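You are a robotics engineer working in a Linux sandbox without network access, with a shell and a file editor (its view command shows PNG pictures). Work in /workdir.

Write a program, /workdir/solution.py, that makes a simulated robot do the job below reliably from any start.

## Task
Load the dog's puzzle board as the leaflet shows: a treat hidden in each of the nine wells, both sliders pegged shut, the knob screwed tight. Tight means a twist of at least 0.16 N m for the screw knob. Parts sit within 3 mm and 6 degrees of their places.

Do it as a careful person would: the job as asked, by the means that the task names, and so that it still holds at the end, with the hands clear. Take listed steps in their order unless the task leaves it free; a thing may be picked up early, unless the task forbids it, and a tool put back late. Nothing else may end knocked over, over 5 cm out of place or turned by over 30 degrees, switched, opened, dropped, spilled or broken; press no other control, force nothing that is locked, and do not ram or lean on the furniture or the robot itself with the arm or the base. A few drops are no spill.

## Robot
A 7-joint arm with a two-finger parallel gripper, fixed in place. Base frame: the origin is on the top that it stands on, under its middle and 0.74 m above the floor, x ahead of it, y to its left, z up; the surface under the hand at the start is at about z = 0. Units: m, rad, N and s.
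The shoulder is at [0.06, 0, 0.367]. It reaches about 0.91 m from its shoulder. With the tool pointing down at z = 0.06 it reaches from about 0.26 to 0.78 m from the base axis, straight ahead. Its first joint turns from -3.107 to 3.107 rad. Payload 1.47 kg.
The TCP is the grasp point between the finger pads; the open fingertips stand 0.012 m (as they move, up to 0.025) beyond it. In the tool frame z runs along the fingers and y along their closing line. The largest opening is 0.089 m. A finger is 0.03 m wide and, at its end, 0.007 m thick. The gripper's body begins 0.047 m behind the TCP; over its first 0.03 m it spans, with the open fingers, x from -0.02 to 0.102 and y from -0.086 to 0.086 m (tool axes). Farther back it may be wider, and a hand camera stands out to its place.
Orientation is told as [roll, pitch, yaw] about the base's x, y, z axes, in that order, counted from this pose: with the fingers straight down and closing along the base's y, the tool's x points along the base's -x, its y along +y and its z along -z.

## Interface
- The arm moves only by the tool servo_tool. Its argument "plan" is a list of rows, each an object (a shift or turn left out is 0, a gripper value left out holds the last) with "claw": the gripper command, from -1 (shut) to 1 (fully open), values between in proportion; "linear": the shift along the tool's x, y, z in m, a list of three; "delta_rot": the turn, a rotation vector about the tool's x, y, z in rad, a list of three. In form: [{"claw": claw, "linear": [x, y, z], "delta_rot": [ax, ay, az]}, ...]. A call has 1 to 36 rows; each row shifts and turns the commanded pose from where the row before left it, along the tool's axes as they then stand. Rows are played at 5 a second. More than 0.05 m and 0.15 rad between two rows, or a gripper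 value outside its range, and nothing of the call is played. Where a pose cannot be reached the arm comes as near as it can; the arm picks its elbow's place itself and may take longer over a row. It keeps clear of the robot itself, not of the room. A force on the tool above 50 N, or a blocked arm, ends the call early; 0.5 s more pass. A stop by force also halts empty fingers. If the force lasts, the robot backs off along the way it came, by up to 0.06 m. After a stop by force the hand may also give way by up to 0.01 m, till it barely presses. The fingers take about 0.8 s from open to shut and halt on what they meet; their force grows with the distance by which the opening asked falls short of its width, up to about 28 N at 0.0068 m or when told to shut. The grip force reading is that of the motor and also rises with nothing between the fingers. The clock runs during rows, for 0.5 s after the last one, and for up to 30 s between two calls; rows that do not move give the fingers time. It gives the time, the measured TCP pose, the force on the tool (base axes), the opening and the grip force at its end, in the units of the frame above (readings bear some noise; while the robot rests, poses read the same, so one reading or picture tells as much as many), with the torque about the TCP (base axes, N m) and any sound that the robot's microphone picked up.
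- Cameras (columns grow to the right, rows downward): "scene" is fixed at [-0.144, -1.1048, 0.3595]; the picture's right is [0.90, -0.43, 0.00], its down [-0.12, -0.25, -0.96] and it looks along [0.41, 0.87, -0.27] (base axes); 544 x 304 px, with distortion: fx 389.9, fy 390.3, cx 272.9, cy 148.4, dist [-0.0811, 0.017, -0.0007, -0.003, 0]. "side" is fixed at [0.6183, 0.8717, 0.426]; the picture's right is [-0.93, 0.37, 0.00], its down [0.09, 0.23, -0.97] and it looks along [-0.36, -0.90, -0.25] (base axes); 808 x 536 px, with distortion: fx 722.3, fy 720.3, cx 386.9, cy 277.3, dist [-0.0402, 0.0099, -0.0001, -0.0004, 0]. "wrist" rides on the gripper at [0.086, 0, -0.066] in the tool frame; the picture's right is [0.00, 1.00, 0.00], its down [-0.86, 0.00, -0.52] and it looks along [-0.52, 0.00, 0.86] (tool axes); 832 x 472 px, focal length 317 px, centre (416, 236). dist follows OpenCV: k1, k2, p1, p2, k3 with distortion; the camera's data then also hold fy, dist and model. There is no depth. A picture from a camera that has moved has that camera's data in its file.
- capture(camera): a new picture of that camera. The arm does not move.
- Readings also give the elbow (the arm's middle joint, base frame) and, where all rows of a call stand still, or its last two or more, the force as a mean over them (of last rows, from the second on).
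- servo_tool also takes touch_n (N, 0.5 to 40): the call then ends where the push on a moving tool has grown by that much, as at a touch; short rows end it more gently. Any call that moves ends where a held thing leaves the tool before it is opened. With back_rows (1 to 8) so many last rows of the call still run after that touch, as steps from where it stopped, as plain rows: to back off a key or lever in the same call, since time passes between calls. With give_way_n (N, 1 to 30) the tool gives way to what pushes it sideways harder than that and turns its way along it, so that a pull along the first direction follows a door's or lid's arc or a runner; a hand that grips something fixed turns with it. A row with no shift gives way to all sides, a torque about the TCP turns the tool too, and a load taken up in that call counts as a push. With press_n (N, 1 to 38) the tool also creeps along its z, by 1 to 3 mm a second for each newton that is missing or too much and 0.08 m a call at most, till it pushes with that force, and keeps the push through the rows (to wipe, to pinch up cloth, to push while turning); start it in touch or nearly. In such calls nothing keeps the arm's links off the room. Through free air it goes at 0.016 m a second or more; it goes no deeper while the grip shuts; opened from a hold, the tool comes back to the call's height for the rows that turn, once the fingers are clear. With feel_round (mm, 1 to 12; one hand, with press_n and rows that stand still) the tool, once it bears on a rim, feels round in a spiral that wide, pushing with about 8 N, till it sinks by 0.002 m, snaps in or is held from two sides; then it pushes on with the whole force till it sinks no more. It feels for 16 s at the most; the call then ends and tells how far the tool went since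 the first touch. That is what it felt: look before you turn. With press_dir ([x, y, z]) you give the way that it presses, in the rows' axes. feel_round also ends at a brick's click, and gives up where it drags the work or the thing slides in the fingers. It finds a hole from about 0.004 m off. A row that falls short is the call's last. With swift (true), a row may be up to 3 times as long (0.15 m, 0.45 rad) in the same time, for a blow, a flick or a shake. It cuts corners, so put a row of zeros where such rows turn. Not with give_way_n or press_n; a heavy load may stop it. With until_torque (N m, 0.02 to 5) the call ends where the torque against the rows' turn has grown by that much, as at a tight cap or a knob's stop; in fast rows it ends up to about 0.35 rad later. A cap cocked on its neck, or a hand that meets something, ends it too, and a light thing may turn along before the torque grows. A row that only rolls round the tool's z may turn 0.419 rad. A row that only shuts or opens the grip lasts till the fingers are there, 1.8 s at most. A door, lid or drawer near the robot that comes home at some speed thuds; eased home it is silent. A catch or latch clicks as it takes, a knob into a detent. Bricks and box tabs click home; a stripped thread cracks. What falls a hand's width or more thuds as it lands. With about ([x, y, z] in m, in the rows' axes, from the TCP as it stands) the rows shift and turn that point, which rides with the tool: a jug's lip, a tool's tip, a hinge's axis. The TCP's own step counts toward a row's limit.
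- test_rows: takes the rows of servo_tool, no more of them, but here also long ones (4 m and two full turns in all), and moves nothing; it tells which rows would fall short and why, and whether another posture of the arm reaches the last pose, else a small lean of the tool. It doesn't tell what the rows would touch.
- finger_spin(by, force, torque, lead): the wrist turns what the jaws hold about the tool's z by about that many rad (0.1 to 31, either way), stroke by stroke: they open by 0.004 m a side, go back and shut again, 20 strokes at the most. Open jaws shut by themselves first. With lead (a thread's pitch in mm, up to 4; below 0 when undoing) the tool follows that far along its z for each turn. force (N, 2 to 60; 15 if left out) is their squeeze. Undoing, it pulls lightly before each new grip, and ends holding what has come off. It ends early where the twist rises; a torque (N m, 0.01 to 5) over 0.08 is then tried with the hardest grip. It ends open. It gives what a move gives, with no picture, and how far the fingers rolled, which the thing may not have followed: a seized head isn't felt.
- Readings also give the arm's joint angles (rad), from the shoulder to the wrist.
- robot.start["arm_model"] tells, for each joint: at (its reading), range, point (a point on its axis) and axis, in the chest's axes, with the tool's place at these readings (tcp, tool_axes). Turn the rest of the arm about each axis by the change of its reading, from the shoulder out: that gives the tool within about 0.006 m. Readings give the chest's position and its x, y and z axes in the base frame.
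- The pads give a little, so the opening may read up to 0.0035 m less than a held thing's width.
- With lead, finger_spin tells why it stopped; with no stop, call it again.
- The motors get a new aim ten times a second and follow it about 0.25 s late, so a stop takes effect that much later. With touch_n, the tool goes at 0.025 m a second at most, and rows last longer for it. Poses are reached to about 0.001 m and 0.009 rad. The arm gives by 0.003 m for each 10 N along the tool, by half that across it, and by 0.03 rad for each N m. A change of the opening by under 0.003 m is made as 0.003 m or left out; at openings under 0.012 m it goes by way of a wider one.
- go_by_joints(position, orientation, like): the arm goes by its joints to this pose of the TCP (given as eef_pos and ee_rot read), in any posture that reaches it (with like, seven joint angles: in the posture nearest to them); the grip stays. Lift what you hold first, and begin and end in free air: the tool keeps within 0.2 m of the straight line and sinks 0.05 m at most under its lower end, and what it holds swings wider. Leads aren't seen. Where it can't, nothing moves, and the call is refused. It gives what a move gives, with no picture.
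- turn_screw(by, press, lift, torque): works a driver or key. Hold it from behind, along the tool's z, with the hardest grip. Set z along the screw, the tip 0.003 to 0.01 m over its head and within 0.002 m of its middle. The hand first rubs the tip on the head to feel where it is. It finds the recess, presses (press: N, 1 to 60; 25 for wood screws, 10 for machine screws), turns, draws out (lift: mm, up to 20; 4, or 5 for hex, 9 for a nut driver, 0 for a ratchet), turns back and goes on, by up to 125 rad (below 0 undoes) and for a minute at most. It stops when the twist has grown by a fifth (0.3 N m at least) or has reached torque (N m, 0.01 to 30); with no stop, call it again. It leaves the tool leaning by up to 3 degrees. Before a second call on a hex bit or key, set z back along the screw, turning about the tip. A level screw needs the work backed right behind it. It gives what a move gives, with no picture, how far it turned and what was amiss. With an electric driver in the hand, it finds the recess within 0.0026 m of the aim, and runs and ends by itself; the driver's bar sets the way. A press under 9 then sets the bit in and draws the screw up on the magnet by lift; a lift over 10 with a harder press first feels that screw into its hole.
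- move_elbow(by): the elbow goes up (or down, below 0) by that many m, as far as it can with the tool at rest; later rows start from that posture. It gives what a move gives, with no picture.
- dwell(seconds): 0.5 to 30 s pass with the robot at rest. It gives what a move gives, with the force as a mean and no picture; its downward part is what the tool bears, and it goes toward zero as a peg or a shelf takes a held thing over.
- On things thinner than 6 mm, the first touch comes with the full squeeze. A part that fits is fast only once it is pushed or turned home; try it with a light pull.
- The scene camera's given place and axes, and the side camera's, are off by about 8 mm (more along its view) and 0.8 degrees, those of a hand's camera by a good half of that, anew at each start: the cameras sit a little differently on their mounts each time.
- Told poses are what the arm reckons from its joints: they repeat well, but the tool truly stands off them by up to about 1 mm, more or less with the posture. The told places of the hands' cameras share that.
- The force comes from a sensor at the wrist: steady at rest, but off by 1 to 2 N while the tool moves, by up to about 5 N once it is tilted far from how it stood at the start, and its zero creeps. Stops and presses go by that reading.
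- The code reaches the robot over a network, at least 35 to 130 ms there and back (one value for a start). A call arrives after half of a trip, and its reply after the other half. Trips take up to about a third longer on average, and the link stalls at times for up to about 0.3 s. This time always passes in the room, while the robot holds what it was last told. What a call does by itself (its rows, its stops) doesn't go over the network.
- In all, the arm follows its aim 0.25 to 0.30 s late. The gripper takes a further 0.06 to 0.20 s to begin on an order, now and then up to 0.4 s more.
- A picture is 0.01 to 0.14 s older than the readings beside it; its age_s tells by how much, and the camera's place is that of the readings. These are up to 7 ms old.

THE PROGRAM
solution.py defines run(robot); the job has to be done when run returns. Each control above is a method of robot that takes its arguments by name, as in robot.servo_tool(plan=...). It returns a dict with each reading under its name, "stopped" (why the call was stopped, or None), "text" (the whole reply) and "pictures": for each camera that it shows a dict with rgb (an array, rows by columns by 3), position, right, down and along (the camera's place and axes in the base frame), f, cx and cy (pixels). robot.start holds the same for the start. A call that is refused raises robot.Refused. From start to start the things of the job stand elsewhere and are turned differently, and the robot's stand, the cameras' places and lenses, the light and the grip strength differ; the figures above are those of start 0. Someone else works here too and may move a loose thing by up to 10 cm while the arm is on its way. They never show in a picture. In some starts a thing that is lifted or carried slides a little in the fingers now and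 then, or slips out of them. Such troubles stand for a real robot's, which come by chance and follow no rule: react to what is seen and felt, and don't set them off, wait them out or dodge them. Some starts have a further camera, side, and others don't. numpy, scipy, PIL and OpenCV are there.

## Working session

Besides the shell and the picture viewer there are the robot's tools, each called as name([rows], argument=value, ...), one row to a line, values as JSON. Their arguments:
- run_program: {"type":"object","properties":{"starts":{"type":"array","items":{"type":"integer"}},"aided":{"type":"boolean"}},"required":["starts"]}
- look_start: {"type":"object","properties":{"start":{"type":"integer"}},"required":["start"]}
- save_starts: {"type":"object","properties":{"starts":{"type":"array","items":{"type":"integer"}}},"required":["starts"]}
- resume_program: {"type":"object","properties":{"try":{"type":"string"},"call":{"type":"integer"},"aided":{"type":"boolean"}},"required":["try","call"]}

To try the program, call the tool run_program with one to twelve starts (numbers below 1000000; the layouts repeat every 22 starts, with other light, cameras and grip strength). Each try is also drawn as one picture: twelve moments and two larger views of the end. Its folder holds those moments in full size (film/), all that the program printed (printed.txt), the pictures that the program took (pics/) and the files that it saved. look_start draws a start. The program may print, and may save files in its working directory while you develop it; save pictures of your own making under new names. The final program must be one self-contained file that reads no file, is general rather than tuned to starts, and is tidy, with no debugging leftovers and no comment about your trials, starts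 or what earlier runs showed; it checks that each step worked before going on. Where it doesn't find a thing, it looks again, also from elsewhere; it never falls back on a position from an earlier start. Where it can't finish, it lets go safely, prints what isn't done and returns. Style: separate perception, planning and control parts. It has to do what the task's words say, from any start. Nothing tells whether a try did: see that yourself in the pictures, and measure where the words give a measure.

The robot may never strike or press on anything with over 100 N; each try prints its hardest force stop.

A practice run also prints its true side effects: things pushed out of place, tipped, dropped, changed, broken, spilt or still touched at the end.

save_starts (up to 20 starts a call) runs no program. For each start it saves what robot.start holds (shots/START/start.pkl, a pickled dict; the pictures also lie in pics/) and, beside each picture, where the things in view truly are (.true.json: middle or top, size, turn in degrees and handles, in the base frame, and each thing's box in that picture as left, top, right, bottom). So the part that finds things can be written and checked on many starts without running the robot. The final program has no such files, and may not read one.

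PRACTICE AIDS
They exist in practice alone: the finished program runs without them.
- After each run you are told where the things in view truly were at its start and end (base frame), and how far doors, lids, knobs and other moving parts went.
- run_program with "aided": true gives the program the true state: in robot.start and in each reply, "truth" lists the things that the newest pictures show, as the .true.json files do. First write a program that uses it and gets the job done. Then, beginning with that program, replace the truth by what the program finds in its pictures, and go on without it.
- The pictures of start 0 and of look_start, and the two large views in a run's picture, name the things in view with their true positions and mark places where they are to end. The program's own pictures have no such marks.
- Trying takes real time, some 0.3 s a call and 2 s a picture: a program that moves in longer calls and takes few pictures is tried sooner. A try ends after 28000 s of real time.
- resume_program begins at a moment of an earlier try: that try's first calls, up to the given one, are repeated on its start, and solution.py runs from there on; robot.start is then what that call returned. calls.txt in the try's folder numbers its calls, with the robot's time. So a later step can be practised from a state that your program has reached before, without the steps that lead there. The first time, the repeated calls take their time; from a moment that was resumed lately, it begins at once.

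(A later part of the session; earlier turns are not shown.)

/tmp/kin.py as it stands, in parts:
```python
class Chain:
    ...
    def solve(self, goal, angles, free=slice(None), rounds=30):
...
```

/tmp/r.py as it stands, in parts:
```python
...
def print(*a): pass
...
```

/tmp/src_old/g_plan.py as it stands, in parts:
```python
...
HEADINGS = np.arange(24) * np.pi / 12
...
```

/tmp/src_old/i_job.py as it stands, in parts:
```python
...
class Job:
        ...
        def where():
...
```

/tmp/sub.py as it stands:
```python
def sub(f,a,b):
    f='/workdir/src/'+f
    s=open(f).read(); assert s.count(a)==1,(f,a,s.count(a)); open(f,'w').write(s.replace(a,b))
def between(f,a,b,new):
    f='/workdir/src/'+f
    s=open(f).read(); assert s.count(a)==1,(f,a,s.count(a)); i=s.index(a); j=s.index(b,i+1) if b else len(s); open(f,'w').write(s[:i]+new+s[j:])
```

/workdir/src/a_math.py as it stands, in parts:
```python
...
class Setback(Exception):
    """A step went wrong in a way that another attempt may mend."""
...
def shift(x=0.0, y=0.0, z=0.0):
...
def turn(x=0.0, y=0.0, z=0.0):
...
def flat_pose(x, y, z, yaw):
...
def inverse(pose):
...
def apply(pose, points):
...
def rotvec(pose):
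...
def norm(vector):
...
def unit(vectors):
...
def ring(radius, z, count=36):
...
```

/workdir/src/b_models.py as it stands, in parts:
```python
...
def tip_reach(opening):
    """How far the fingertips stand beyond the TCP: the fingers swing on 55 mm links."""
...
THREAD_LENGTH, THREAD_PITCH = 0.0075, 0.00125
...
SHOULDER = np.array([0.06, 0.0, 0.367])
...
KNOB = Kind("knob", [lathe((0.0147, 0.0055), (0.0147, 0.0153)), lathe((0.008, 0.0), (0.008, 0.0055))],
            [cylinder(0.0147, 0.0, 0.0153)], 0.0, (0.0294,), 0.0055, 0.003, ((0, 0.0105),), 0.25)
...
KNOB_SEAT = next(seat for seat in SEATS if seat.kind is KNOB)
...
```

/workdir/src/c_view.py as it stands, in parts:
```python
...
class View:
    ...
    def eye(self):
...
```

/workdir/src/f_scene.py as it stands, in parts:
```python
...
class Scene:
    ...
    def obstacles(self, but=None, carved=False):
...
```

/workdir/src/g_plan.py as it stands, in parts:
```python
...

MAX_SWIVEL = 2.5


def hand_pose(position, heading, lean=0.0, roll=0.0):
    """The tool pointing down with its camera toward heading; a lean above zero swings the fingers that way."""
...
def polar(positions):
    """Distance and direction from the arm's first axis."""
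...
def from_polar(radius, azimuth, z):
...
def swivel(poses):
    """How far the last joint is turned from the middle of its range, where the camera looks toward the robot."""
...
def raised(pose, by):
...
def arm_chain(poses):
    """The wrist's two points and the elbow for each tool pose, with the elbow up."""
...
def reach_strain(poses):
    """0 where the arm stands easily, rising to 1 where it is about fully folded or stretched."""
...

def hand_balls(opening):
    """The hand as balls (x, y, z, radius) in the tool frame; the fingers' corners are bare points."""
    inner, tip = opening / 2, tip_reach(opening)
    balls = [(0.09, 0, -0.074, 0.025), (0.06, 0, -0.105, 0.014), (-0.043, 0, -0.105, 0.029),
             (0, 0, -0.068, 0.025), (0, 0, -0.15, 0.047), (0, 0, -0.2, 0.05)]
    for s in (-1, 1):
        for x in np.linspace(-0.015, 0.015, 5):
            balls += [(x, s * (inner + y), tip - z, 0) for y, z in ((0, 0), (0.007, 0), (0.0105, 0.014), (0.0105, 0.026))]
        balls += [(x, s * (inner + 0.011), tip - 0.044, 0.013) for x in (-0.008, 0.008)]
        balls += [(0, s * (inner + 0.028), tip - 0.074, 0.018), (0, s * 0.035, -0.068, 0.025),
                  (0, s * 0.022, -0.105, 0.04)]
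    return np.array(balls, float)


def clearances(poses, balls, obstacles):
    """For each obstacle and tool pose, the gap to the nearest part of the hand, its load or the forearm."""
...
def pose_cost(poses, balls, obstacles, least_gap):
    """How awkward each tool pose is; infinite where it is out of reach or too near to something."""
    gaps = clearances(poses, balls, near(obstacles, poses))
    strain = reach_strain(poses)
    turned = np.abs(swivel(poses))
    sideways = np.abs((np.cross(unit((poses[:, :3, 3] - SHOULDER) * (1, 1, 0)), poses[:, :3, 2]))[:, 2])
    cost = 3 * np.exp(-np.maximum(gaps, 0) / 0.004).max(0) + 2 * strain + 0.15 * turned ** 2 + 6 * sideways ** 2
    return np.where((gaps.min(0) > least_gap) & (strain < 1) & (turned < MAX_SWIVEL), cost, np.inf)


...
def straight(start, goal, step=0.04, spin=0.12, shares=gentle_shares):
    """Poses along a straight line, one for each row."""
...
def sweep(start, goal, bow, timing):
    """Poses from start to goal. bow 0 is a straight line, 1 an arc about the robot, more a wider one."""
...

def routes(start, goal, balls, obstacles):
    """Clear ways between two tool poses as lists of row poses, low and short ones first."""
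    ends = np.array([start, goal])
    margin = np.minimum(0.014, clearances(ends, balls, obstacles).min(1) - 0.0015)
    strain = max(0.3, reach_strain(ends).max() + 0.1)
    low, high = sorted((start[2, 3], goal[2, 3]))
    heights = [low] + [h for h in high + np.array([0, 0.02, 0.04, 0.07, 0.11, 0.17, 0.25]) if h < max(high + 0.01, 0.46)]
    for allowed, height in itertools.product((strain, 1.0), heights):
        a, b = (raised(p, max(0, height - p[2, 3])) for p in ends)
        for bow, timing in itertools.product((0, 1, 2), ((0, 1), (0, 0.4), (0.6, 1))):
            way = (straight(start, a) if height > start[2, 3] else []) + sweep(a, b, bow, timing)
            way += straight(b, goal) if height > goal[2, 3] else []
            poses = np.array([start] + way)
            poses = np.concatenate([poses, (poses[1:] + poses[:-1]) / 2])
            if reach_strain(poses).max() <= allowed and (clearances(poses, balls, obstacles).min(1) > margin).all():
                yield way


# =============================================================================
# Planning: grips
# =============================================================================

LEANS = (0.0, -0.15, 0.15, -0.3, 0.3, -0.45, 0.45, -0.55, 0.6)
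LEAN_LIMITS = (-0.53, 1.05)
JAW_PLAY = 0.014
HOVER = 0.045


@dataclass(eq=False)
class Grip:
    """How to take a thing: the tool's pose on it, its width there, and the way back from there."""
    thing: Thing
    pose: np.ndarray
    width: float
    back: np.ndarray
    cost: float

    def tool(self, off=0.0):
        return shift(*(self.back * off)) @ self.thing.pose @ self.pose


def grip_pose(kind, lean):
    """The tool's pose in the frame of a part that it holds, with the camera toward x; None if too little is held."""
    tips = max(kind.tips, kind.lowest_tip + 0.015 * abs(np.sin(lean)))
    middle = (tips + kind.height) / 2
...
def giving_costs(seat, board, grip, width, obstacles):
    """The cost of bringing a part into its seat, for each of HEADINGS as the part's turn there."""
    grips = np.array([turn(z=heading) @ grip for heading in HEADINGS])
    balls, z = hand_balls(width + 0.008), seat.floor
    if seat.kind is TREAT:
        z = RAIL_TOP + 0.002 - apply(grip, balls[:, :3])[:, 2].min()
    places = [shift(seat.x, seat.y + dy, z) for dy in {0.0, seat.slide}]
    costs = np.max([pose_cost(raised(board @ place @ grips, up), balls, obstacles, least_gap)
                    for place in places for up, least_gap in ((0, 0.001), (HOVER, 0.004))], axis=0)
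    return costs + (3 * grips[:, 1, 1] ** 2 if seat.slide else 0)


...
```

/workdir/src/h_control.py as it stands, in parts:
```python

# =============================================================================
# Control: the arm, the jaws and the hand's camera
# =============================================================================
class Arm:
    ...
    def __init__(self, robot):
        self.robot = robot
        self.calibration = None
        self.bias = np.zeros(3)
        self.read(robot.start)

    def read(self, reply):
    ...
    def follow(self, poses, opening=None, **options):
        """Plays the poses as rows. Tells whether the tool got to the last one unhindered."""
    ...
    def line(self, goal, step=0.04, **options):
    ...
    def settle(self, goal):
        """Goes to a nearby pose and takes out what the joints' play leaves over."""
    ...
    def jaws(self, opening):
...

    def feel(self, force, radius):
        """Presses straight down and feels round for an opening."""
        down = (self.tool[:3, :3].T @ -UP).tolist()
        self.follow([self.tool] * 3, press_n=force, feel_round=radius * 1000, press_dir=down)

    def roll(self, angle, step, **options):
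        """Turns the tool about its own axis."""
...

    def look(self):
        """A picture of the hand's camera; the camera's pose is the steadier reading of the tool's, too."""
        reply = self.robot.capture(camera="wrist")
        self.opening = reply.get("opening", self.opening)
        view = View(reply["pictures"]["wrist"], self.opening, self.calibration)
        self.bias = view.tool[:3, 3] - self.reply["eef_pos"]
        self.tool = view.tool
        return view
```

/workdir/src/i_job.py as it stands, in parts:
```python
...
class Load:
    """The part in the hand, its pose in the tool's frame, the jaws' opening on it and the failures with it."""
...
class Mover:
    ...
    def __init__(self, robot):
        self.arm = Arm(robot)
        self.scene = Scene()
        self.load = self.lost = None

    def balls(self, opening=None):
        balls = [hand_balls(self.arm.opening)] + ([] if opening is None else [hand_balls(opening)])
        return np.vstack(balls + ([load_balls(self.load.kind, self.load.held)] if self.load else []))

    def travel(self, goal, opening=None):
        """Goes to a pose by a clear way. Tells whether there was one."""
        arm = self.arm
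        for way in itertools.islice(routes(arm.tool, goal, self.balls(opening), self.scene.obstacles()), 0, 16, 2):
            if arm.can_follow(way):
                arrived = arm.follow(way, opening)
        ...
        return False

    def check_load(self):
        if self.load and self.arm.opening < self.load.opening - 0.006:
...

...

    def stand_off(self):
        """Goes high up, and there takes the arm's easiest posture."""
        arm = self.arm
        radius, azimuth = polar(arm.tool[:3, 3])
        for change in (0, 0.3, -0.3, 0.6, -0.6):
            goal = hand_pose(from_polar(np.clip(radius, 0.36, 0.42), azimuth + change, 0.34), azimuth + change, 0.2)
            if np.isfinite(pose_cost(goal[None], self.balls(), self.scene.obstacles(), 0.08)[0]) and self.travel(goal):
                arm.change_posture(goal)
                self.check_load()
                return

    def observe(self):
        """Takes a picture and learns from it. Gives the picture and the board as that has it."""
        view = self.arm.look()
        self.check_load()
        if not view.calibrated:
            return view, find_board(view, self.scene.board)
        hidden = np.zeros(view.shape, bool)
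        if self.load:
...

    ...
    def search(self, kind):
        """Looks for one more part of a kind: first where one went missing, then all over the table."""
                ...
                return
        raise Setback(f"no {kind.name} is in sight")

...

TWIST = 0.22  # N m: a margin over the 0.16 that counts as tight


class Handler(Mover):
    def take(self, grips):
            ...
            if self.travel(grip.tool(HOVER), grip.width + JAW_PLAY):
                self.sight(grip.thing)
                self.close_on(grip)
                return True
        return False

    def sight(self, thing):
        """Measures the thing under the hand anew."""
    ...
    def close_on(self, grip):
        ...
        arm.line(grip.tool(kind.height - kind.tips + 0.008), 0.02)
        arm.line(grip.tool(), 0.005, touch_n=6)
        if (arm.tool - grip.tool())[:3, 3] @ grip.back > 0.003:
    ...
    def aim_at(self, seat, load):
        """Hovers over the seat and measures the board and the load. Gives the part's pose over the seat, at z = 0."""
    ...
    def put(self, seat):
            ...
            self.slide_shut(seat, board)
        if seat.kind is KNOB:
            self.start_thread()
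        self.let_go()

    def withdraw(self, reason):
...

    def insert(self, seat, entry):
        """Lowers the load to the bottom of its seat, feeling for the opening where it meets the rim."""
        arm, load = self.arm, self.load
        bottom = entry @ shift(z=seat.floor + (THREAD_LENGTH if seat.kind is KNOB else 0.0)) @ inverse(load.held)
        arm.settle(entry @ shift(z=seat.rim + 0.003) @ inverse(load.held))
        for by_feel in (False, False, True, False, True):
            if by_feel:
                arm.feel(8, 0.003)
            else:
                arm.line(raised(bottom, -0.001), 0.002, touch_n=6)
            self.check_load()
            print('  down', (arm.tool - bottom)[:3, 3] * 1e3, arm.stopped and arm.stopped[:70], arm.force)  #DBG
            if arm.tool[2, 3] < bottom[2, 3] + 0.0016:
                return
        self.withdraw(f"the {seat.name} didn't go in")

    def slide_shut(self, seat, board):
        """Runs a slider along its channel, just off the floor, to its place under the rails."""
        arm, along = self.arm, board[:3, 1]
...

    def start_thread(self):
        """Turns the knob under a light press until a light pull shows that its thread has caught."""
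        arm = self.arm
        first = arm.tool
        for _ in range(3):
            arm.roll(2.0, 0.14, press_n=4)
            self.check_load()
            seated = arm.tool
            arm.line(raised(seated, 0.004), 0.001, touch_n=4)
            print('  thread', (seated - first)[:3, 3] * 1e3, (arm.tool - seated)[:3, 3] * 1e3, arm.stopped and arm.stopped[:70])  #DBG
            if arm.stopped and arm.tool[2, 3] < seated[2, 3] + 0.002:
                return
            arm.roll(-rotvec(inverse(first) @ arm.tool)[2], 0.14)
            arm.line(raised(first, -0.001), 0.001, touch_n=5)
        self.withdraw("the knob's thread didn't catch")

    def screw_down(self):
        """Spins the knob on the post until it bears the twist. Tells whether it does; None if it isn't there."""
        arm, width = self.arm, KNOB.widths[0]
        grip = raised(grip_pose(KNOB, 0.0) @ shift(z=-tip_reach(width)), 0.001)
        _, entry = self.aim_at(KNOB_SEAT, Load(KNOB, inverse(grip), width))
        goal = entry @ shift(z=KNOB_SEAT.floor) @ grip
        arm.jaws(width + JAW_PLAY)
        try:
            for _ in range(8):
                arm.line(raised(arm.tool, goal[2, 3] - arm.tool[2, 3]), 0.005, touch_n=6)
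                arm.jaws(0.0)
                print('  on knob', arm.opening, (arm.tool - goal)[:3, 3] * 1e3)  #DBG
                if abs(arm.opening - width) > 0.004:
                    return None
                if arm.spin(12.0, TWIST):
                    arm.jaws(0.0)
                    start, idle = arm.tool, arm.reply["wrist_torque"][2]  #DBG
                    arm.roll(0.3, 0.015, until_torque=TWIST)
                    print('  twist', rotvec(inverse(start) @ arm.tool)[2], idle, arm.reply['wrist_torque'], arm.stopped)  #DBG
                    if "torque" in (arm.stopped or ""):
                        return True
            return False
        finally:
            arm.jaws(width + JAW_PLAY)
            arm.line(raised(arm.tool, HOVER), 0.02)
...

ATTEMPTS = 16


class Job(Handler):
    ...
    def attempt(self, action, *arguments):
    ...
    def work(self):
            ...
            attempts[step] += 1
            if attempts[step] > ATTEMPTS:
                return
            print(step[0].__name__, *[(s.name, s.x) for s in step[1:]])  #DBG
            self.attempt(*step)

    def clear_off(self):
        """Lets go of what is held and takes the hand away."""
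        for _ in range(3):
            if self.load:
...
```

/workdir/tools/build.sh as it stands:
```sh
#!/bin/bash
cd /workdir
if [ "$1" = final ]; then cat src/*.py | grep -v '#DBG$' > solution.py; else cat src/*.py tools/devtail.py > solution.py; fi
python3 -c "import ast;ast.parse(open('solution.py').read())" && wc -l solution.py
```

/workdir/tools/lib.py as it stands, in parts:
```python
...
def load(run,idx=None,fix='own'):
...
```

```bash
cd /workdir && cat > /tmp/e1.py <<'E'
exec(open('/tmp/sub.py').read())
# ---- planning
sub('g_plan.py','MAX_SWIVEL = 2.5\n','''MAX_SWIVEL = 2.5
ELBOW_SWING = -0.1  # the third joint's angle at which the folded arm keeps best clear of itself
STROKE_STEPS = 6  # of HEADINGS, in one stroke on the knob
''')
sub('g_plan.py','def hand_balls(opening):','''def wrist_bend(poses):
    """The angle of the sixth joint. Near zero, the arm has to swing its elbow far to turn the hand a little."""
    flange, wrist, elbow = arm_chain(poses)
    outward = unit((flange - SHOULDER) * (1, 1, 0))
    forearm, hand = (np.arctan2((way * outward).sum(1), -way[:, 2]) for way in (wrist - elbow, poses[:, :3, 2]))
    return forearm - 0.2225 - hand


class Joints:
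    """The arm's joints, from the robot's own model of them."""

    def __init__(self, start):
        model, chest = start["arm_model"], np.array(start["chest position"])
        self.at, self.limits = np.array(model["at"]), np.array(model["range"]).T
        self.points, self.axes = model["point"] + chest, unit(np.array(model["axis"]))
        self.tool = shift(*(model["tcp"] + chest))
        self.tool[:3, :3] = Rotation.from_matrix(np.transpose(model["tool_axes"])).as_matrix()

    def forward(self, angles):
        """The tool's pose and the Jacobian."""
        pose, points, axes = np.eye(4), [], []
        for point, axis, change in zip(self.points, self.axes, angles - self.at):
            points.append(apply(pose, point))
            axes.append(pose[:3, :3] @ axis)
            pose = pose @ shift(*point) @ turn(*(axis * change)) @ shift(*-point)
        pose = pose @ self.tool
        return pose, np.vstack([np.cross(axes, pose[:3, 3] - points).T, np.transpose(axes)])

    def miss(self, angles, goal):
        pose = self.forward(angles)[0]
        return np.r_[(goal - pose)[:3, 3], rotvec(goal @ inverse(pose))]

    def swung(self, angles, by):
        """Angles with the third joint turned by that much, on the way to which the tool stays put; else None."""
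        goal, others = self.forward(angles)[0], np.arange(7) != 2
        new = angles + by * ~others
        for _ in range(15):
            jac = self.forward(new)[1][:, others]
            step = jac.T @ np.linalg.solve(jac @ jac.T + 1e-5 * np.eye(6), self.miss(new, goal))
            new[others] += step * min(1, 0.3 / (np.abs(step).max() + 1e-9))
        halfway = self.miss((angles + new) / 2, goal)
        steady = norm(self.miss(new, goal)) < 0.0005 and norm(halfway[:3]) < 0.003 and norm(halfway[3:]) < 0.02
        return new if steady and (self.limits[0] < new).all() and (new < self.limits[1]).all() else None


def hand_balls(opening):''')
sub('g_plan.py','''    return np.where((gaps.min(0) > least_gap)''','''    cost += 15 * np.clip(0.2 - wrist_bend(poses), 0, 0.3)
    return np.where((gaps.min(0) > least_gap)''')
between('g_plan.py','def routes(start','''# =============================================================================
# Planning: grips''','''def routes(start, goal, balls, obstacles):
    """Clear ways between two tool poses as lists of row poses; roomy ones first, and of those the low and short."""
    ends = np.array([start, goal])
    room = clearances(ends, balls, obstacles).min(1) - 0.0015
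    easy = max(0.3, reach_strain(ends).max() + 0.1)
    low, high = sorted(ends[:, 2, 3])
    heights = [low, high] + [high + more for more in (0.02, 0.04, 0.07, 0.11, 0.17, 0.25) if high + more < 0.46]

    def clear(poses, strain, margin):
        poses = np.array(poses)
        poses = np.concatenate([poses, (poses[1:] + poses[:-1]) / 2])
        gaps = clearances(poses, balls, obstacles).min(1)
        return reach_strain(poses).max() <= strain and (gaps > np.minimum(margin, room)).all()

    def lifted(pose, height, limits):
        rise = max(0, height - pose[2, 3])
        tops = (raised(pose, rise), pose @ shift(z=rise / pose[2, 2]))
        return next((top for top in tops if clear([pose] + straight(pose, top, 0.02), *limits)), None)

    for limits, height in itertools.product(((easy, 0.014), (1.0, 0.014), (1.0, 0.005)), heights):
        a, b = (lifted(end, height, limits) for end in ends)
        if a is None or b is None:
            continue
        for bow, timing in itertools.product((0, 1, 2), ((0, 1), (0, 0.4), (0.6, 1))):
            way = (straight(start, a) if height > start[2, 3] else []) + sweep(a, b, bow, timing)
            way += straight(b, goal) if height > goal[2, 3] else []
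            if clear([start] + way, *limits):
                yield way


def legs(way):
    """A way in pieces, in each of which the arm goes only so far round its base."""
    origin = polar(way[0][:3, 3])[1]
    return [list(leg) for _, leg in itertools.groupby(way, lambda pose: abs(polar(pose[:3, 3])[1] - origin) // 0.7)]


def stroke(start, press):
    """Poses that turn the knob on by one stroke, following its thread down and pressing by that much more."""
    angles = np.linspace(0, STROKE_STEPS * HEADINGS[1], 31)[1:]
    depths = THREAD_PITCH * angles / (2 * np.pi) + press * np.minimum(1, angles / 0.2)
    return [start @ shift(z=depth) @ turn(z=angle) for angle, depth in zip(angles, depths)]


def probes(seat):
    """Small shifts and turns of a part with which to feel for its opening, the likeliest first."""
    offsets = np.vstack([np.zeros((1, 3)), ring(0.0011, 0, 6)[[0, 3, 1, 4, 2, 5]], ring(0.0022, 0, 8)])
    return [flat_pose(*offset, yaw * seat.keyed) for offset, yaw in zip(offsets, itertools.cycle((0, 0.012, -0.012)))]


''')
sub('g_plan.py','''    return costs + (3 * grips''','''    if seat.kind is KNOB:
        return np.max([np.roll(costs, step) for step in range(STROKE_STEPS + 1)], axis=0)
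    return costs + (3 * grips''')
sub('g_plan.py','''        return shift(*(self.back * off)) @ self.thing.pose @ self.pose
''','''        return shift(*(self.back * off)) @ self.thing.pose @ self.pose

    def has_room(self, obstacles):
        way = np.array([self.tool(off) for off in np.linspace(0, HOVER, 4)])
        return clearances(way, hand_balls(self.width + JAW_PLAY), obstacles).min() > 0
''')
# ---- control
sub('h_control.py','''        self.calibration = None
''','''        self.joints = Joints(robot.start)
        self.calibration = None
''')
between('h_control.py','    def feel(self','    def look(self','''    def twist(self, poses, torque):
        """Turns what the jaws hold. Tells whether the torque rose by that much."""
        self.follow(poses, touch_n=15, until_torque=torque)
        return "torque grew" in (self.stopped or "")

    def go_by_joints(self, goal, like):
        angles = Rotation.from_matrix(goal[:3, :3] @ np.diag([-1.0, 1.0, -1.0])).as_euler("xyz")
        self.read(self.robot.go_by_joints(position=goal[:3, 3].tolist(), orientation=angles.tolist(), like=list(like)))

    def centre_elbow(self):
        """Swings the elbow back from the side that it has drifted to, while the tool stays where it is."""
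        place = self.tool
        for _ in range(8):
            angles = np.array(self.reply["joint angles"])
            off = ELBOW_SWING - angles[2]
            if abs(off) < 0.22 or self.stopped:
                return
            likes = (self.joints.swung(angles, np.clip(off, -most, most)) for most in (0.8, 0.4, 0.2))
            like = next((like for like in likes if like is not None), None)
            if like is None:
                return
            self.go_by_joints(place, like.tolist())

    def change_posture(self, goal):
        """Goes to the goal by the joints, ending with the elbow up and the last joint near its middle."""
        self.go_by_joints(goal, [polar(goal[:3, 3])[1], -0.3, 0.0, 2.2, 0.0, 1.0, -float(swivel(goal))])

''')
# ---- job
between('i_job.py','    def travel(self','    def check_load','''    def room_at(self, poses):
        return clearances(np.array(poses), self.balls(), self.scene.obstacles()).min()

    def travel(self, goal, opening=None):
        """Goes to a pose by a clear way. Tells whether there was one."""
        arm = self.arm
        self.ease_posture()
        ways = itertools.islice(routes(arm.tool, goal, self.balls(opening), self.scene.obstacles()), 0, 16, 2)
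        way = next(filter(arm.can_follow, ways), None)
        for leg in legs(way) if way else ():
            arrived = arm.follow(leg, opening)
            self.check_load()
            if not arrived:
                raise Setback(f"the arm stopped on its way ({arm.stopped})")
            self.ease_posture()
        return way is not None

    def ease_posture(self):
        if self.room_at([self.arm.tool]) > 0.006:
            self.arm.centre_elbow()
            self.check_load()

''')
between('i_job.py','    def stand_off','    def observe','''    def stand_off(self):
        """Goes high up, and there takes the arm's easiest posture."""
        arm = self.arm
        radius, azimuth = polar(arm.tool[:3, 3])
        goals = [hand_pose(from_polar(np.clip(radius, 0.36, 0.42), azimuth + more, 0.34), azimuth + more, 0.2)
                 for more in (0, 0.3, -0.3, 0.6, -0.6)]
        goals = [goal for goal in goals if self.room_at([goal]) > 0.08]
        goal = next(filter(self.travel, goals), None)
        if goal is None and goals:
            goal = goals[0]
            rise = straight(arm.tool, raised(arm.tool, max(0.0, 0.3 - arm.tool[2, 3])))
            if self.room_at(rise) > 0:
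                arm.follow(rise, touch_n=8)
        if goal is not None and self.room_at(straight(arm.tool, goal)) > 0.06:
            arm.change_posture(goal)
            self.check_load()

''')
sub('i_job.py','''                self.sight(grip.thing)
''','''                self.sight(grip.thing)
                if not grip.has_room(self.scene.obstacles(grip.thing, carved=True)):
                    raise Setback(f"something is in the way at the {grip.thing.kind.name}")
''')
sub('i_job.py','arm.line(grip.tool(), 0.005, touch_n=6)','arm.line(grip.tool(), 0.003, touch_n=6)')
between('i_job.py','    def insert(self','    def slide_shut','''    def insert(self, seat, entry):
        """Lowers the load to the bottom of its seat; where it meets the rim, tries again a little to the side."""
        arm, grip = self.arm, inverse(self.load.held)
        bottom = seat.floor + (THREAD_LENGTH if seat.kind is KNOB else 0.0)
        for probe in probes(seat):
            over, goal = (entry @ probe @ shift(z=z) @ grip for z in (seat.rim + 0.002, bottom))
            arm.settle(over)
            for step, force in ((0.002, 6), (0.001, 9)):
                arm.line(raised(goal, -0.001), step, touch_n=force)
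                self.check_load()
                print('  down', (arm.tool - goal)[:3, 3] * 1e3, arm.stopped and arm.stopped[:70], arm.force)  #DBG
                if arm.tool[2, 3] < goal[2, 3] + 0.0016:
                    return
            if not arm.line(raised(arm.tool, over[2, 3] - arm.tool[2, 3]), 0.002, touch_n=12):
                break
        self.withdraw(f"the {seat.name} didn't go in")

''')
between('i_job.py','    def start_thread','''# =============================================================================
# The job''','''    def start_thread(self):
        """Turns the knob under a light press until a light pull shows that its thread has caught."""
        arm = self.arm
        first = arm.tool
        for press in (0.0007, 0.0012, 0.0017):
            arm.twist(stroke(first, press), TWIST)
            self.check_load()
            seated = arm.tool
            arm.line(raised(seated, 0.004), 0.0005, touch_n=4)
            print('  thread', (seated - first)[:3, 3] * 1e3, (arm.tool - seated)[:3, 3] * 1e3, arm.stopped and arm.stopped[:70])  #DBG
            if arm.stopped and arm.tool[2, 3] < seated[2, 3] + 0.0025:
                arm.follow([seated])
                return
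            arm.line(raised(first, 0.002), 0.002)
            arm.line(first, 0.001, touch_n=5)
        self.withdraw("the knob's thread didn't catch")

    def screw_down(self):
        """Turns the knob stroke by stroke until it bears the twist. Tells whether it does; None if it isn't there."""
        arm, width = self.arm, KNOB.widths[0]
        grip = raised(grip_pose(KNOB, 0.0) @ shift(z=-tip_reach(width)), 0.001)
        _, entry = self.aim_at(KNOB_SEAT, Load(KNOB, inverse(grip), width))
        start = entry @ shift(z=KNOB_SEAT.floor) @ grip
        arm.jaws(width + JAW_PLAY)
        arm.line(raised(start, 0.018), 0.01)
        tight = None
        if arm.line(start, 0.003, touch_n=6):
            tight = self.make_strokes(start, width)
        arm.line(raised(arm.tool, HOVER), 0.02)
        return tight

    def make_strokes(self, start, width):
        """The knob is tight once it has stopped one stroke and, in a new grip, a slow turn right at its beginning."""
        arm, resisted = self.arm, False
        for _ in range(STROKES):
            arm.settle(start)
            arm.jaws(0.0)
            if abs(arm.opening - width) > 0.004:
                arm.jaws(width + JAW_PLAY)
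                return None
            gripped = arm.tool
            poses = [gripped @ turn(z=0.01 * k) for k in range(1, 16)] if resisted else stroke(gripped, 0.0003)
            again, resisted = resisted, arm.twist(poses, TWIST)
            print('  stroke', (gripped - start)[:3, 3] * 1e3, (arm.tool - start)[:3, 3] * 1e3, round(rotvec(inverse(gripped) @ arm.tool)[2], 3), arm.force, arm.reply['wrist_torque'], arm.reply['joint angles'], arm.stopped and arm.stopped[:50])  #DBG
            arm.jaws(width + JAW_PLAY)
            if resisted and again:
                return True
        return False


''')
sub('i_job.py','''TWIST = 0.22  # N m: a margin over the 0.16 that counts as tight
''','''TWIST = 0.22  # N m: a margin over the 0.16 that counts as tight
STROKES = 36  # half as many again as the thread is long
''')
sub('i_job.py','''        raise Setback(f"no {kind.name} is in sight")''','''        self.vain_searches += 1
        raise Setback(f"no {kind.name} is in sight")''')
sub('i_job.py','''        self.load = self.lost = None

''','''        self.load = self.lost = None
        self.vain_searches = 0

''')
sub('i_job.py','if attempts[step] > ATTEMPTS:','if attempts[step] > ATTEMPTS or self.vain_searches > VAIN_SEARCHES:')
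sub('i_job.py','ATTEMPTS = 16\n','ATTEMPTS = 16  # for each step\nVAIN_SEARCHES = 3  # of the whole table, in all\n')
E
python3 /tmp/e1.py && tools/build.sh && python3 /tmp/h.py && cat /tmp/p.py
```

```text
2293 solution.py
017_start10 treat under a cup [inf 2.5 1.8 2.1 2.3 2.7 5.8 6.9 inf inf inf inf inf 6.8 6.9 4.7 2.4 2.3 2.  1.7 1.3 1.  0.9 inf] [0, 1, 2, 3, 4, 5, 6, 7, 8, 9, 10, 11, 12, 13, 14, 15, 16, 17, 18, 19, 20, 21, 22, 23]
5.759586531581287
[ 0.37423569 -0.10115165  0.08488934] -0.08429579188811465 -0.008457743611582025 [0. 0.] [0.00930648 0.01563646 0.0168     0.02484638 0.04406467]
96
0 [0. 0.] 1 0.0093 10 0.0156
0.02 [0. 0.] 1 0.0063 10 0.0256
0.05 [0. 0.] 1 0.0107 10 0.0405
0.1 [0. 0.] 1 0.0463 10 0.0653
0.2 [0. 0.] 1 0.1455 10 0.115
0.3 [0. 0.] 3 0.1818 10 0.172
017_start6 slider [inf inf inf inf inf 7.2 5.8 5.  3.9 2.8 2.  1.6 1.9 2.6 3.6 4.7 5.6 5.2 7.  inf inf inf inf inf] [0, 6, 12, 18]
3.141592653589793
[0.23577773 0.03489035 0.09801678] 0.10927029725622761 0.3505126063553936 [0. 0.] [0.0168     0.01780449 0.01780449 0.01878347 0.04021244]
192
0 [0. 0.] 1 0.0188 4 0.0168
0.02 [0. 0.] 1 0.0097 8 0.0357
0.05 [0. 0.] 1 0.0097 8 0.0649
0.1 [0. 0.] 1 0.0426 3 0.0833
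0.2 [0. 0.] 3 0.048 3 0.0833
0.3 [0. 0.] 3 0.0628 3 0.0991
exec(open('/workdir/tools/lib.py').read())
for run in ['runs/008_start21','runs/008_start3','runs/008_start7']:
    V=load(run,fix='last');sc=Scene();sc.board=V[-1].info['board'];sc.map_room(V[:4])
    for v in V[1:7]: sc.notice(v,v.fingers)
    o=run[9:]+str([len(sc.parts(k)) for k in KINDS]);t0=time.time();pts=sc.bare_points(.075);o+=f' bare {len(pts)} '
    for seat in SEATS:
        G=sorted([g for t in sc.parts(seat.kind) for g in grips_for(t,seat,sc.board,sc.obstacles(t))[:1]],key=lambda g:g.cost)
        tag=''
        if not G and sc.parts(seat.kind):
            t1=time.time();G=sorted([g for t in sc.parts(seat.kind) for g in regrips_for(t,sc.obstacles(t,True))[:1]],key=lambda g:g.cost);tag='T'
            if G: print(seat.name,np.round(hand_angles(G[0].tool()),2),G[0].pose[:3,3].round(3),round(time.time()-t1,1),len(resting_places(pts,standing_pose(seat.kind,inverse(G[0].pose)),G[0].tool(),hand_balls(.03),sc.obstacles())))
        if G:
            g=G[0];sc.loose.remove(g.thing)
            o+=f'{tag}{g.cost:.0f}{"a" if g.back[2]<.999 else ""} '
        else: o+=f'-{seat.kind.name}{[t.pose[:2,3].round(2) for t in sc.parts(seat.kind)]} '
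        sc.filled.append(seat)
    print(o,round(time.time()-t0,1))
for k in KINDS:
    sc.loose=[];o=k.name
    for tilt in (90,120,180):
      for hd in (0,1.5):
        R=turn(z=hd)@turn(y=np.radians(tilt))@turn(z=np.pi/2*(k in(BAR,BLOCK)));p=shift(.1,-.45,-apply(R,k.corners)[:,2].min())@R
        if tilt==120 and k not in(CUP,SLIDER) or tilt==180 and k in (TREAT,PEG,BAR): continue
        G=regrips_for(Thing(k,p),sc.obstacles(None,True))
        o+=f' | {tilt} '+(f'c{G[0].cost:.0f} l{hand_angles(G[0].tool())[1]:.1f}>{hand_angles(standing_pose(k,inverse(G[0].pose)))[1]:.1f} t{np.degrees(tilt_of(standing_pose(k,inverse(G[0].pose))@inverse(G[0].pose))):.0f}' if G else 'none')
    print(o)
```

```bash
cd /workdir && cat > /tmp/j.py <<'E'
exec(open('tools/lib.py').read())
import re
s=pickle.load(open('shots/0/start.pkl','rb'));J=Joints(s)
A=[]
for run in ('017_start6','017_start11','017_start15'):
  for l in open(f'runs/{run}/trace.txt'):
    m=re.search(r'joint angles: (\[[^]]*\])',l)
    if m and len(A)<3000 and int(l.split()[0])<400: A.append(json.loads(m[1]))
A=np.array(A)[::6];P=np.array([J.forward(a)[0] for a in A])
b=wrist_bend(P);ok=np.abs(A[:,2])<0.3
print(len(A),np.round(np.percentile((b-A[:,5])[ok],[0,5,50,95,100]),2))
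t0=time.time();res=[]
for a in A:
    a0=a.copy();n=0
    for _ in range(8):
        off=ELBOW_SWING-a[2]
        if abs(off)<.22:break
        l=next((x for x in (J.swung(a,np.clip(off,-m,m)) for m in (.8,.4,.2)) if x is not None),None)
        if l is None: print('fail',a0.round(2),a.round(2));break
        a=l;n+=1
    res.append(n)
print(np.bincount(res),time.time()-t0)
E
python3 /tmp/j.py; python3 /tmp/p.py | head -12
```

```text
77 [-0.06 -0.03 -0.   -0.   -0.  ]
fail [ 1.68 -0.56 -1.09  2.02 -0.49  1.43 -2.41] [ 1.68 -0.56 -1.09  2.02 -0.49  1.43 -2.41]
fail [ 2.06 -0.44 -1.89  2.94 -1.44  0.41  1.  ] [ 2.06 -0.44 -1.89  2.94 -1.44  0.41  1.  ]
fail [ 2.48 -0.58 -1.87  2.91 -1.49  0.55  1.22] [ 2.48 -0.58 -1.87  2.91 -1.49  0.55  1.22]
fail [ 0.84 -0.38 -2.04  2.92 -1.47  0.34  0.43] [ 0.84 -0.38 -2.04  2.92 -1.47  0.34  0.43]
fail [ 1.39 -0.67 -2.69  2.04 -0.34  0.98  0.24] [ 1.2  -0.75 -2.49  2.02 -0.5   1.03  0.36]
fail [ 1.36 -0.53 -2.74  2.35 -0.39  0.47  0.52] [ 1.13 -0.6  -2.54  2.33 -0.64  0.54  0.69]
fail [-1.12  0.45  1.5   2.88 -1.28  0.47 -2.76] [-1.12  0.45  1.5   2.88 -1.28  0.47 -2.76]
fail [-1.45  0.64  1.89  2.91 -1.09  0.7  -2.6 ] [-1.45  0.64  1.89  2.91 -1.09  0.7  -2.6 ]
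fail [ 0.65 -0.39 -2.09  2.87 -1.37  0.35  0.93] [ 0.65 -0.39 -2.09  2.87 -1.37  0.35  0.93]
fail [ 3.07 -0.37 -2.64  3.04  0.14 -0.29 -1.3 ] [ 2.83 -0.5  -2.24  2.98  0.84 -0.35 -1.86]
fail [ 2.43  0.16 -2.7   3.06  0.39  0.08 -0.13] [ 1.65  0.42 -1.7   2.95  1.29  0.36 -0.75]
fail [ 1.98 -0.34 -2.36  2.59  2.08 -0.29 -2.03] [ 1.8  -0.4  -2.16  2.63  1.87 -0.36 -1.82]
fail [ 2.81 -0.39 -2.29  2.6   2.3  -0.4  -0.68] [ 2.64 -0.47 -2.09  2.65  2.09 -0.47 -0.46]
fail [ 2.44 -0.67 -1.89  2.69  1.84 -0.67 -2.95] [ 2.44 -0.67 -1.89  2.69  1.84 -0.67 -2.95]
fail [ 1.86 -0.53 -2.43  2.18  2.53 -0.63 -2.5 ] [ 1.71 -0.6  -2.23  2.21  2.35 -0.69 -2.32]
fail [ 1.35 -1.01 -2.34  1.63  2.32 -1.04 -2.79] [ 1.08 -1.51 -1.74  1.7   1.7  -1.51 -2.49]
fail [ 2.2  -0.62 -2.17  2.56  2.15 -0.61 -2.23] [ 2.2  -0.62 -2.17  2.56  2.15 -0.61 -2.23]
fail [ 1.4  -0.59 -2.8   2.25  2.61 -0.37 -1.93] [ 1.26 -0.62 -2.6   2.3   2.31 -0.42 -1.63]
fail [ 1.22 -0.86 -2.02  2.3   1.93 -0.82 -2.95] [ 1.22 -0.86 -2.02  2.3   1.93 -0.82 -2.95]
fail [ 1.55 -1.37 -2.13  0.89  2.14 -1.43 -2.81] [ 1.47 -1.54 -1.73  0.92  1.75 -1.6  -2.71]
fail [ 1.9  -0.4  -1.96  2.64  2.5  -0.59 -2.37] [ 1.9  -0.4  -1.96  2.64  2.5  -0.59 -2.37]
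fail [ 2.16 -0.42 -2.23  2.63  2.46 -0.49 -2.33] [ 2.   -0.52 -2.03  2.67  2.26 -0.57 -2.11]
[37 25  8  6  1] 1.3583338260650635
start21[3, 2, 1, 2, 2, 1, 9] bare 206 2 2 2 2 2 2 3 3 5a 2 2 1 1 4 2 3 2 0 0 0  7.4
knob [-1.24  0.26 -0.  ] [-0.001  0.005  0.03 ] 0.2 441
start3[3, 2, 1, 2, 2, 1, 8] bare 209 3 3 2 2 2 2 3 3 -treat[] 2 2 1 1 3 T3 2 3 0 0 2  7.3
bar [ 2.83  0.79 -0.  ] [-0.055  0.     0.029] 0.2 308
knob [-0.28  0.26 -0.  ] [-0.005  0.001  0.03 ] 0.2 288
start7[3, 2, 1, 2, 2, 1, 9] bare 166 2 2 1 1 1 1 2 2 2 2 2 2 5 T10a T4 1 2 0 0 0  10.2
cup | 90 c4 l-0.3>1.1 t15 | 90 c8 l1.0>-0.5 t0 | 120 c14 l0.0>0.5 t90 | 120 c13 l-0.0>-0.5 t90 | 180 c16 l-0.3>1.1 t105 | 180 c16 l-0.3>1.1 t105
block | 90 c4 l-0.3>1.1 t15 | 90 c7 l1.0>-0.5 t0 | 180 c14 l-0.5>1.0 t90 | 180 c14 l-0.5>1.0 t90
bar | 90 none | 90 none
slider | 90 c4 l-0.3>1.1 t15 | 90 c8 l1.0>-0.5 t0 | 120 c13 l0.0>0.5 t90 | 120 c13 l-0.0>-0.5 t90 | 180 c16 l-0.5>1.0 t90 | 180 c16 l-0.5>1.0 t90
peg | 90 c7 l-0.5>1.0 t0 | 90 c10 l1.0>-0.5 t0
knob | 90 c8 l-0.5>1.0 t0 | 90 c10 l1.0>-0.5 t0 | 180 none | 180 none
```

```bash
cd /workdir && cat > /tmp/e2.py <<'E'
exec(open('/tmp/sub.py').read())
sub('h_control.py','for _ in range(8):\n            angles','for _ in range(12):\n            angles')
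sub('h_control.py','for most in (0.8, 0.4, 0.2))','for most in (0.8, 0.4, 0.2, 0.1))')
sub('h_control.py','''    def change_posture(self''','''    def contorted(self):
        return abs(self.reply["joint angles"][2] - ELBOW_SWING) > 1.0

    def change_posture(self''')
sub('i_job.py','''            self.attempt(*step)
''','''            self.attempt(*step)
            self.attempt(self.ease_posture)
            if self.arm.contorted():
                self.attempt(self.stand_off)
''')
E
python3 /tmp/e2.py && tools/build.sh
```

```text
2299 solution.py
```

run_program(starts=[6,11,15], aided=true)

```text
start 6: the program ran to its end; ended at 1151 s after 794 calls; force stops 0; side effects: none; picture: runs/019_start6/film.png
truly, at the start (base frame, m): puzzle board middle [0.248, 0.159, 0.031], turned -88.0 degrees; liver treat middle [0.171, 0.509, 0.012], turned -86.0 degrees; liver treat middle [0.182, 0.465, 0.012], turned -69.0 degrees; liver treat middle [0.194, 0.42, 0.012], turned -75.0 degrees; liver treat middle [0.215, 0.521, 0.012], turned -81.0 degrees; liver treat middle [0.227, 0.477, 0.012], turned -64.0 degrees; liver treat middle [0.238, 0.432, 0.012], turned -70.0 degrees; liver treat middle [0.26, 0.533, 0.012], turned -76.0 degrees; liver treat middle [0.271, 0.488, 0.012], turned -82.0 degrees; liver treat middle [0.283, 0.444, 0.012], turned -65.0 degrees; cover cup middle [0.421, 0.001, 0.024], turned -1.0 degrees; cover cup middle [0.366, -0.143, 0.024], turned -26.0 degrees; cover cup middle [0.415, -0.262, 0.024], turned -11.0 degrees; bone block middle [0.268, -0.057, 0.013], turned -87.0 degrees; bone block middle [0.287, -0.144, 0.013], turned -108.0 degrees; slider lid middle [0.154, -0.07, 0.016], turned -117.0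 degrees
truly, at the end (base frame, m): puzzle board middle [0.248, 0.158, 0.031], turned -89.0 degrees; liver treat middle [0.281, 0.034, 0.016], turned -178.0 degrees; liver treat middle [0.314, 0.161, 0.029], turned -58.0 degrees; liver treat middle [0.244, 0.122, 0.026], turned -146.0 degrees; liver treat middle [0.276, 0.286, 0.016], turned -135.0 degrees; liver treat middle [0.312, 0.225, 0.029], turned -45.0 degrees; liver treat middle [0.316, 0.097, 0.029], turned -164.0 degrees; liver treat middle [0.179, 0.202, 0.018], turned -121.0 degrees; liver treat middle [0.242, 0.195, 0.026], turned -134.0 degrees; liver treat middle [0.18, 0.112, 0.018], turned -43.0 degrees; cover cup middle [0.316, 0.096, 0.05], turned -42.0 degrees; cover cup middle [0.315, 0.16, 0.05], turned 29.0 degrees; cover cup middle [0.312, 0.224, 0.05], turned 77.0 degrees; bone block middle [0.182, 0.111, 0.042], turned -88.0 degrees; bone block middle [0.179, 0.202, 0.042], turned -88.0 degrees; slider lid middle [0.282, 0.034, 0.043], turned -89.0 degrees
[138 p23] Setback: the treat wasn't seen where it had been.
[794 p70] Done: the board is loaded.
real 1203 cpu 38

start 11: the program ran to its end; ended at 1197 s after 804 calls; force stops 0; side effects: none; picture: runs/019_start11/film.png
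truly, at the start (base frame, m): puzzle board middle [0.247, -0.174, 0.031], turned -90.0 degrees; liver treat middle [0.203, 0.095, 0.012], turned -102.0 degrees; liver treat middle [0.267, 0.175, 0.012], turned -108.0 degrees; liver treat middle [0.258, 0.13, 0.012], turned -91.0 degrees; liver treat middle [0.248, 0.085, 0.012], turned -97.0 degrees; liver treat middle [0.312, 0.166, 0.012], turned -103.0 degrees; liver treat middle [0.303, 0.121, 0.012], turned -109.0 degrees; liver treat middle [0.293, 0.076, 0.012], turned -92.0 degrees; cover cup middle [0.352, -0.376, 0.024], turned -7.0 degrees; cover cup middle [0.347, -0.472, 0.024], turned -10.0 degrees; cover cup middle [0.438, -0.512, 0.024], turned 29.0 degrees; bone block middle [0.286, -0.392, 0.013], turned -88.0 degrees; bone block middle [0.284, -0.5, 0.013], turned -95.0 degrees; slider lid middle [0.079, -0.32, 0.016], turned -123.0 degrees; locking peg middle [0.212, -0.496, 0.025], turned -17.0 degrees; slider lid middle [0.163, -0.418, 0.016], turned -59.0 degrees
truly, at the end (base frame, m): puzzle board middle [0.244, -0.173, 0.031], turned -90.0 degrees; liver treat middle [0.31, -0.108, 0.029], turned 150.0 degrees; liver treat middle [0.175, -0.217, 0.018], turned 120.0 degrees; liver treat middle [0.176, -0.127, 0.018], turned -135.0 degrees; liver treat middle [0.24, -0.209, 0.026], turned -135.0 degrees; liver treat middle [0.275, -0.046, 0.016], turned 164.0 degrees; liver treat middle [0.309, -0.237, 0.029], turned -135.0 degrees; liver treat middle [0.273, -0.299, 0.016], turned -180.0 degrees; cover cup middle [0.309, -0.236, 0.05], turned -6.0 degrees; cover cup middle [0.31, -0.173, 0.05], turned 15.0 degrees; cover cup middle [0.31, -0.108, 0.05], turned 53.0 degrees; bone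 block middle [0.175, -0.217, 0.042], turned -90.0 degrees; bone block middle [0.176, -0.127, 0.042], turned -91.0 degrees; slider lid middle [0.275, -0.299, 0.043], turned 0.0 degrees; locking peg middle [0.24, -0.299, 0.036], turned 35.0 degrees; slider lid middle [0.274, -0.046, 0.043], turned 0.0 degrees
[30 p7] Setback: the treat lies otherwise than it seemed.
[85 p14] Setback: the treat lies otherwise than it seemed.
[174 p24] Setback: the treat lies otherwise than it seemed.
[246 p32] Setback: the treat lies otherwise than it seemed.
[717 p62] Setback: the block didn't go in.
[804 p75] Done: the board is loaded.
real 1343 cpu 45

start 15: the program ran to its end; ended at 1293 s after 905 calls; force stops 0; side effects: none; picture: runs/019_start15/film.png
truly, at the start (base frame, m): puzzle board middle [0.318, -0.148, 0.031], turned -95.0 degrees; liver treat middle [0.171, 0.173, 0.012], turned -71.0 degrees; liver treat middle [0.193, 0.133, 0.012], turned -54.0 degrees; liver treat middle [0.216, 0.093, 0.012], turned -60.0 degrees; liver treat middle [0.211, 0.195, 0.012], turned -66.0 degrees; liver treat middle [0.233, 0.155, 0.012], turned -49.0 degrees; liver treat middle [0.256, 0.115, 0.012], turned -55.0 degrees; liver treat middle [0.251, 0.218, 0.012], turned -61.0 degrees; liver treat middle [0.273, 0.178, 0.012], turned -67.0 degrees; liver treat middle [0.296, 0.138, 0.012], turned -50.0 degrees; cover cup middle [0.439, -0.362, 0.024], turned -1.0 degrees; cover cup middle [0.355, -0.363, 0.024], turned -29.0 degrees; cover cup middle [0.425, -0.5, 0.024], turned 34.0 degrees; bone block middle [0.278, -0.381, 0.013], turned -98.0 degrees; bone block middle [0.284, -0.496, 0.013], turned -115.0 degrees; slider lid middle [0.107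, -0.335, 0.016], turned -84.0 degrees
truly, at the end (base frame, m): puzzle board middle [0.317, -0.147, 0.031], turned -95.0 degrees; liver treat middle [0.389, -0.091, 0.031], turned -121.0 degrees; liver treat middle [0.376, -0.217, 0.029], turned 144.0 degrees; liver treat middle [0.244, -0.185, 0.018], turned -142.0 degrees; liver treat middle [0.383, -0.152, 0.029], turned -110.0 degrees; liver treat middle [0.253, -0.096, 0.018], turned -109.0 degrees; liver treat middle [0.31, -0.182, 0.026], turned -123.0 degrees; liver treat middle [0.337, -0.275, 0.016], turned 172.0 degrees; liver treat middle [0.316, -0.111, 0.026], turned -109.0 degrees; liver treat middle [0.358, -0.024, 0.016], turned -97.0 degrees; cover cup middle [0.383, -0.153, 0.05], turned 25.0 degrees; cover cup middle [0.377, -0.217, 0.05], turned -1.0 degrees; cover cup middle [0.389, -0.09, 0.05], turned 72.0 degrees; bone block middle [0.245, -0.186, 0.042], turned -96.0 degrees; bone block middle [0.253, -0.096, 0.042], turned -95.0 degrees; slider lid middle [0.359, -0.025, 0.043], turned -5.0 degrees
[272 p26] Setback: the treat slipped out of the fingers.
[312 p33] Setback: the treat lies otherwise than it seemed.
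[351 p44] Setback: the treat under a cup won't come over its place.
[382 p54] Setback: the treat under a cup won't come over its place.
[454 p66] Setback: the treat under a cup won't come over its place.
[475 p72] Setback: the treat slipped out of the fingers.
[483 p74] Setback: the treat lies otherwise than it seemed.
[519 p78] Setback: the treat lies otherwise than it seemed.
[905 p117] Done: the board is loaded.
real 1327 cpu 62
```

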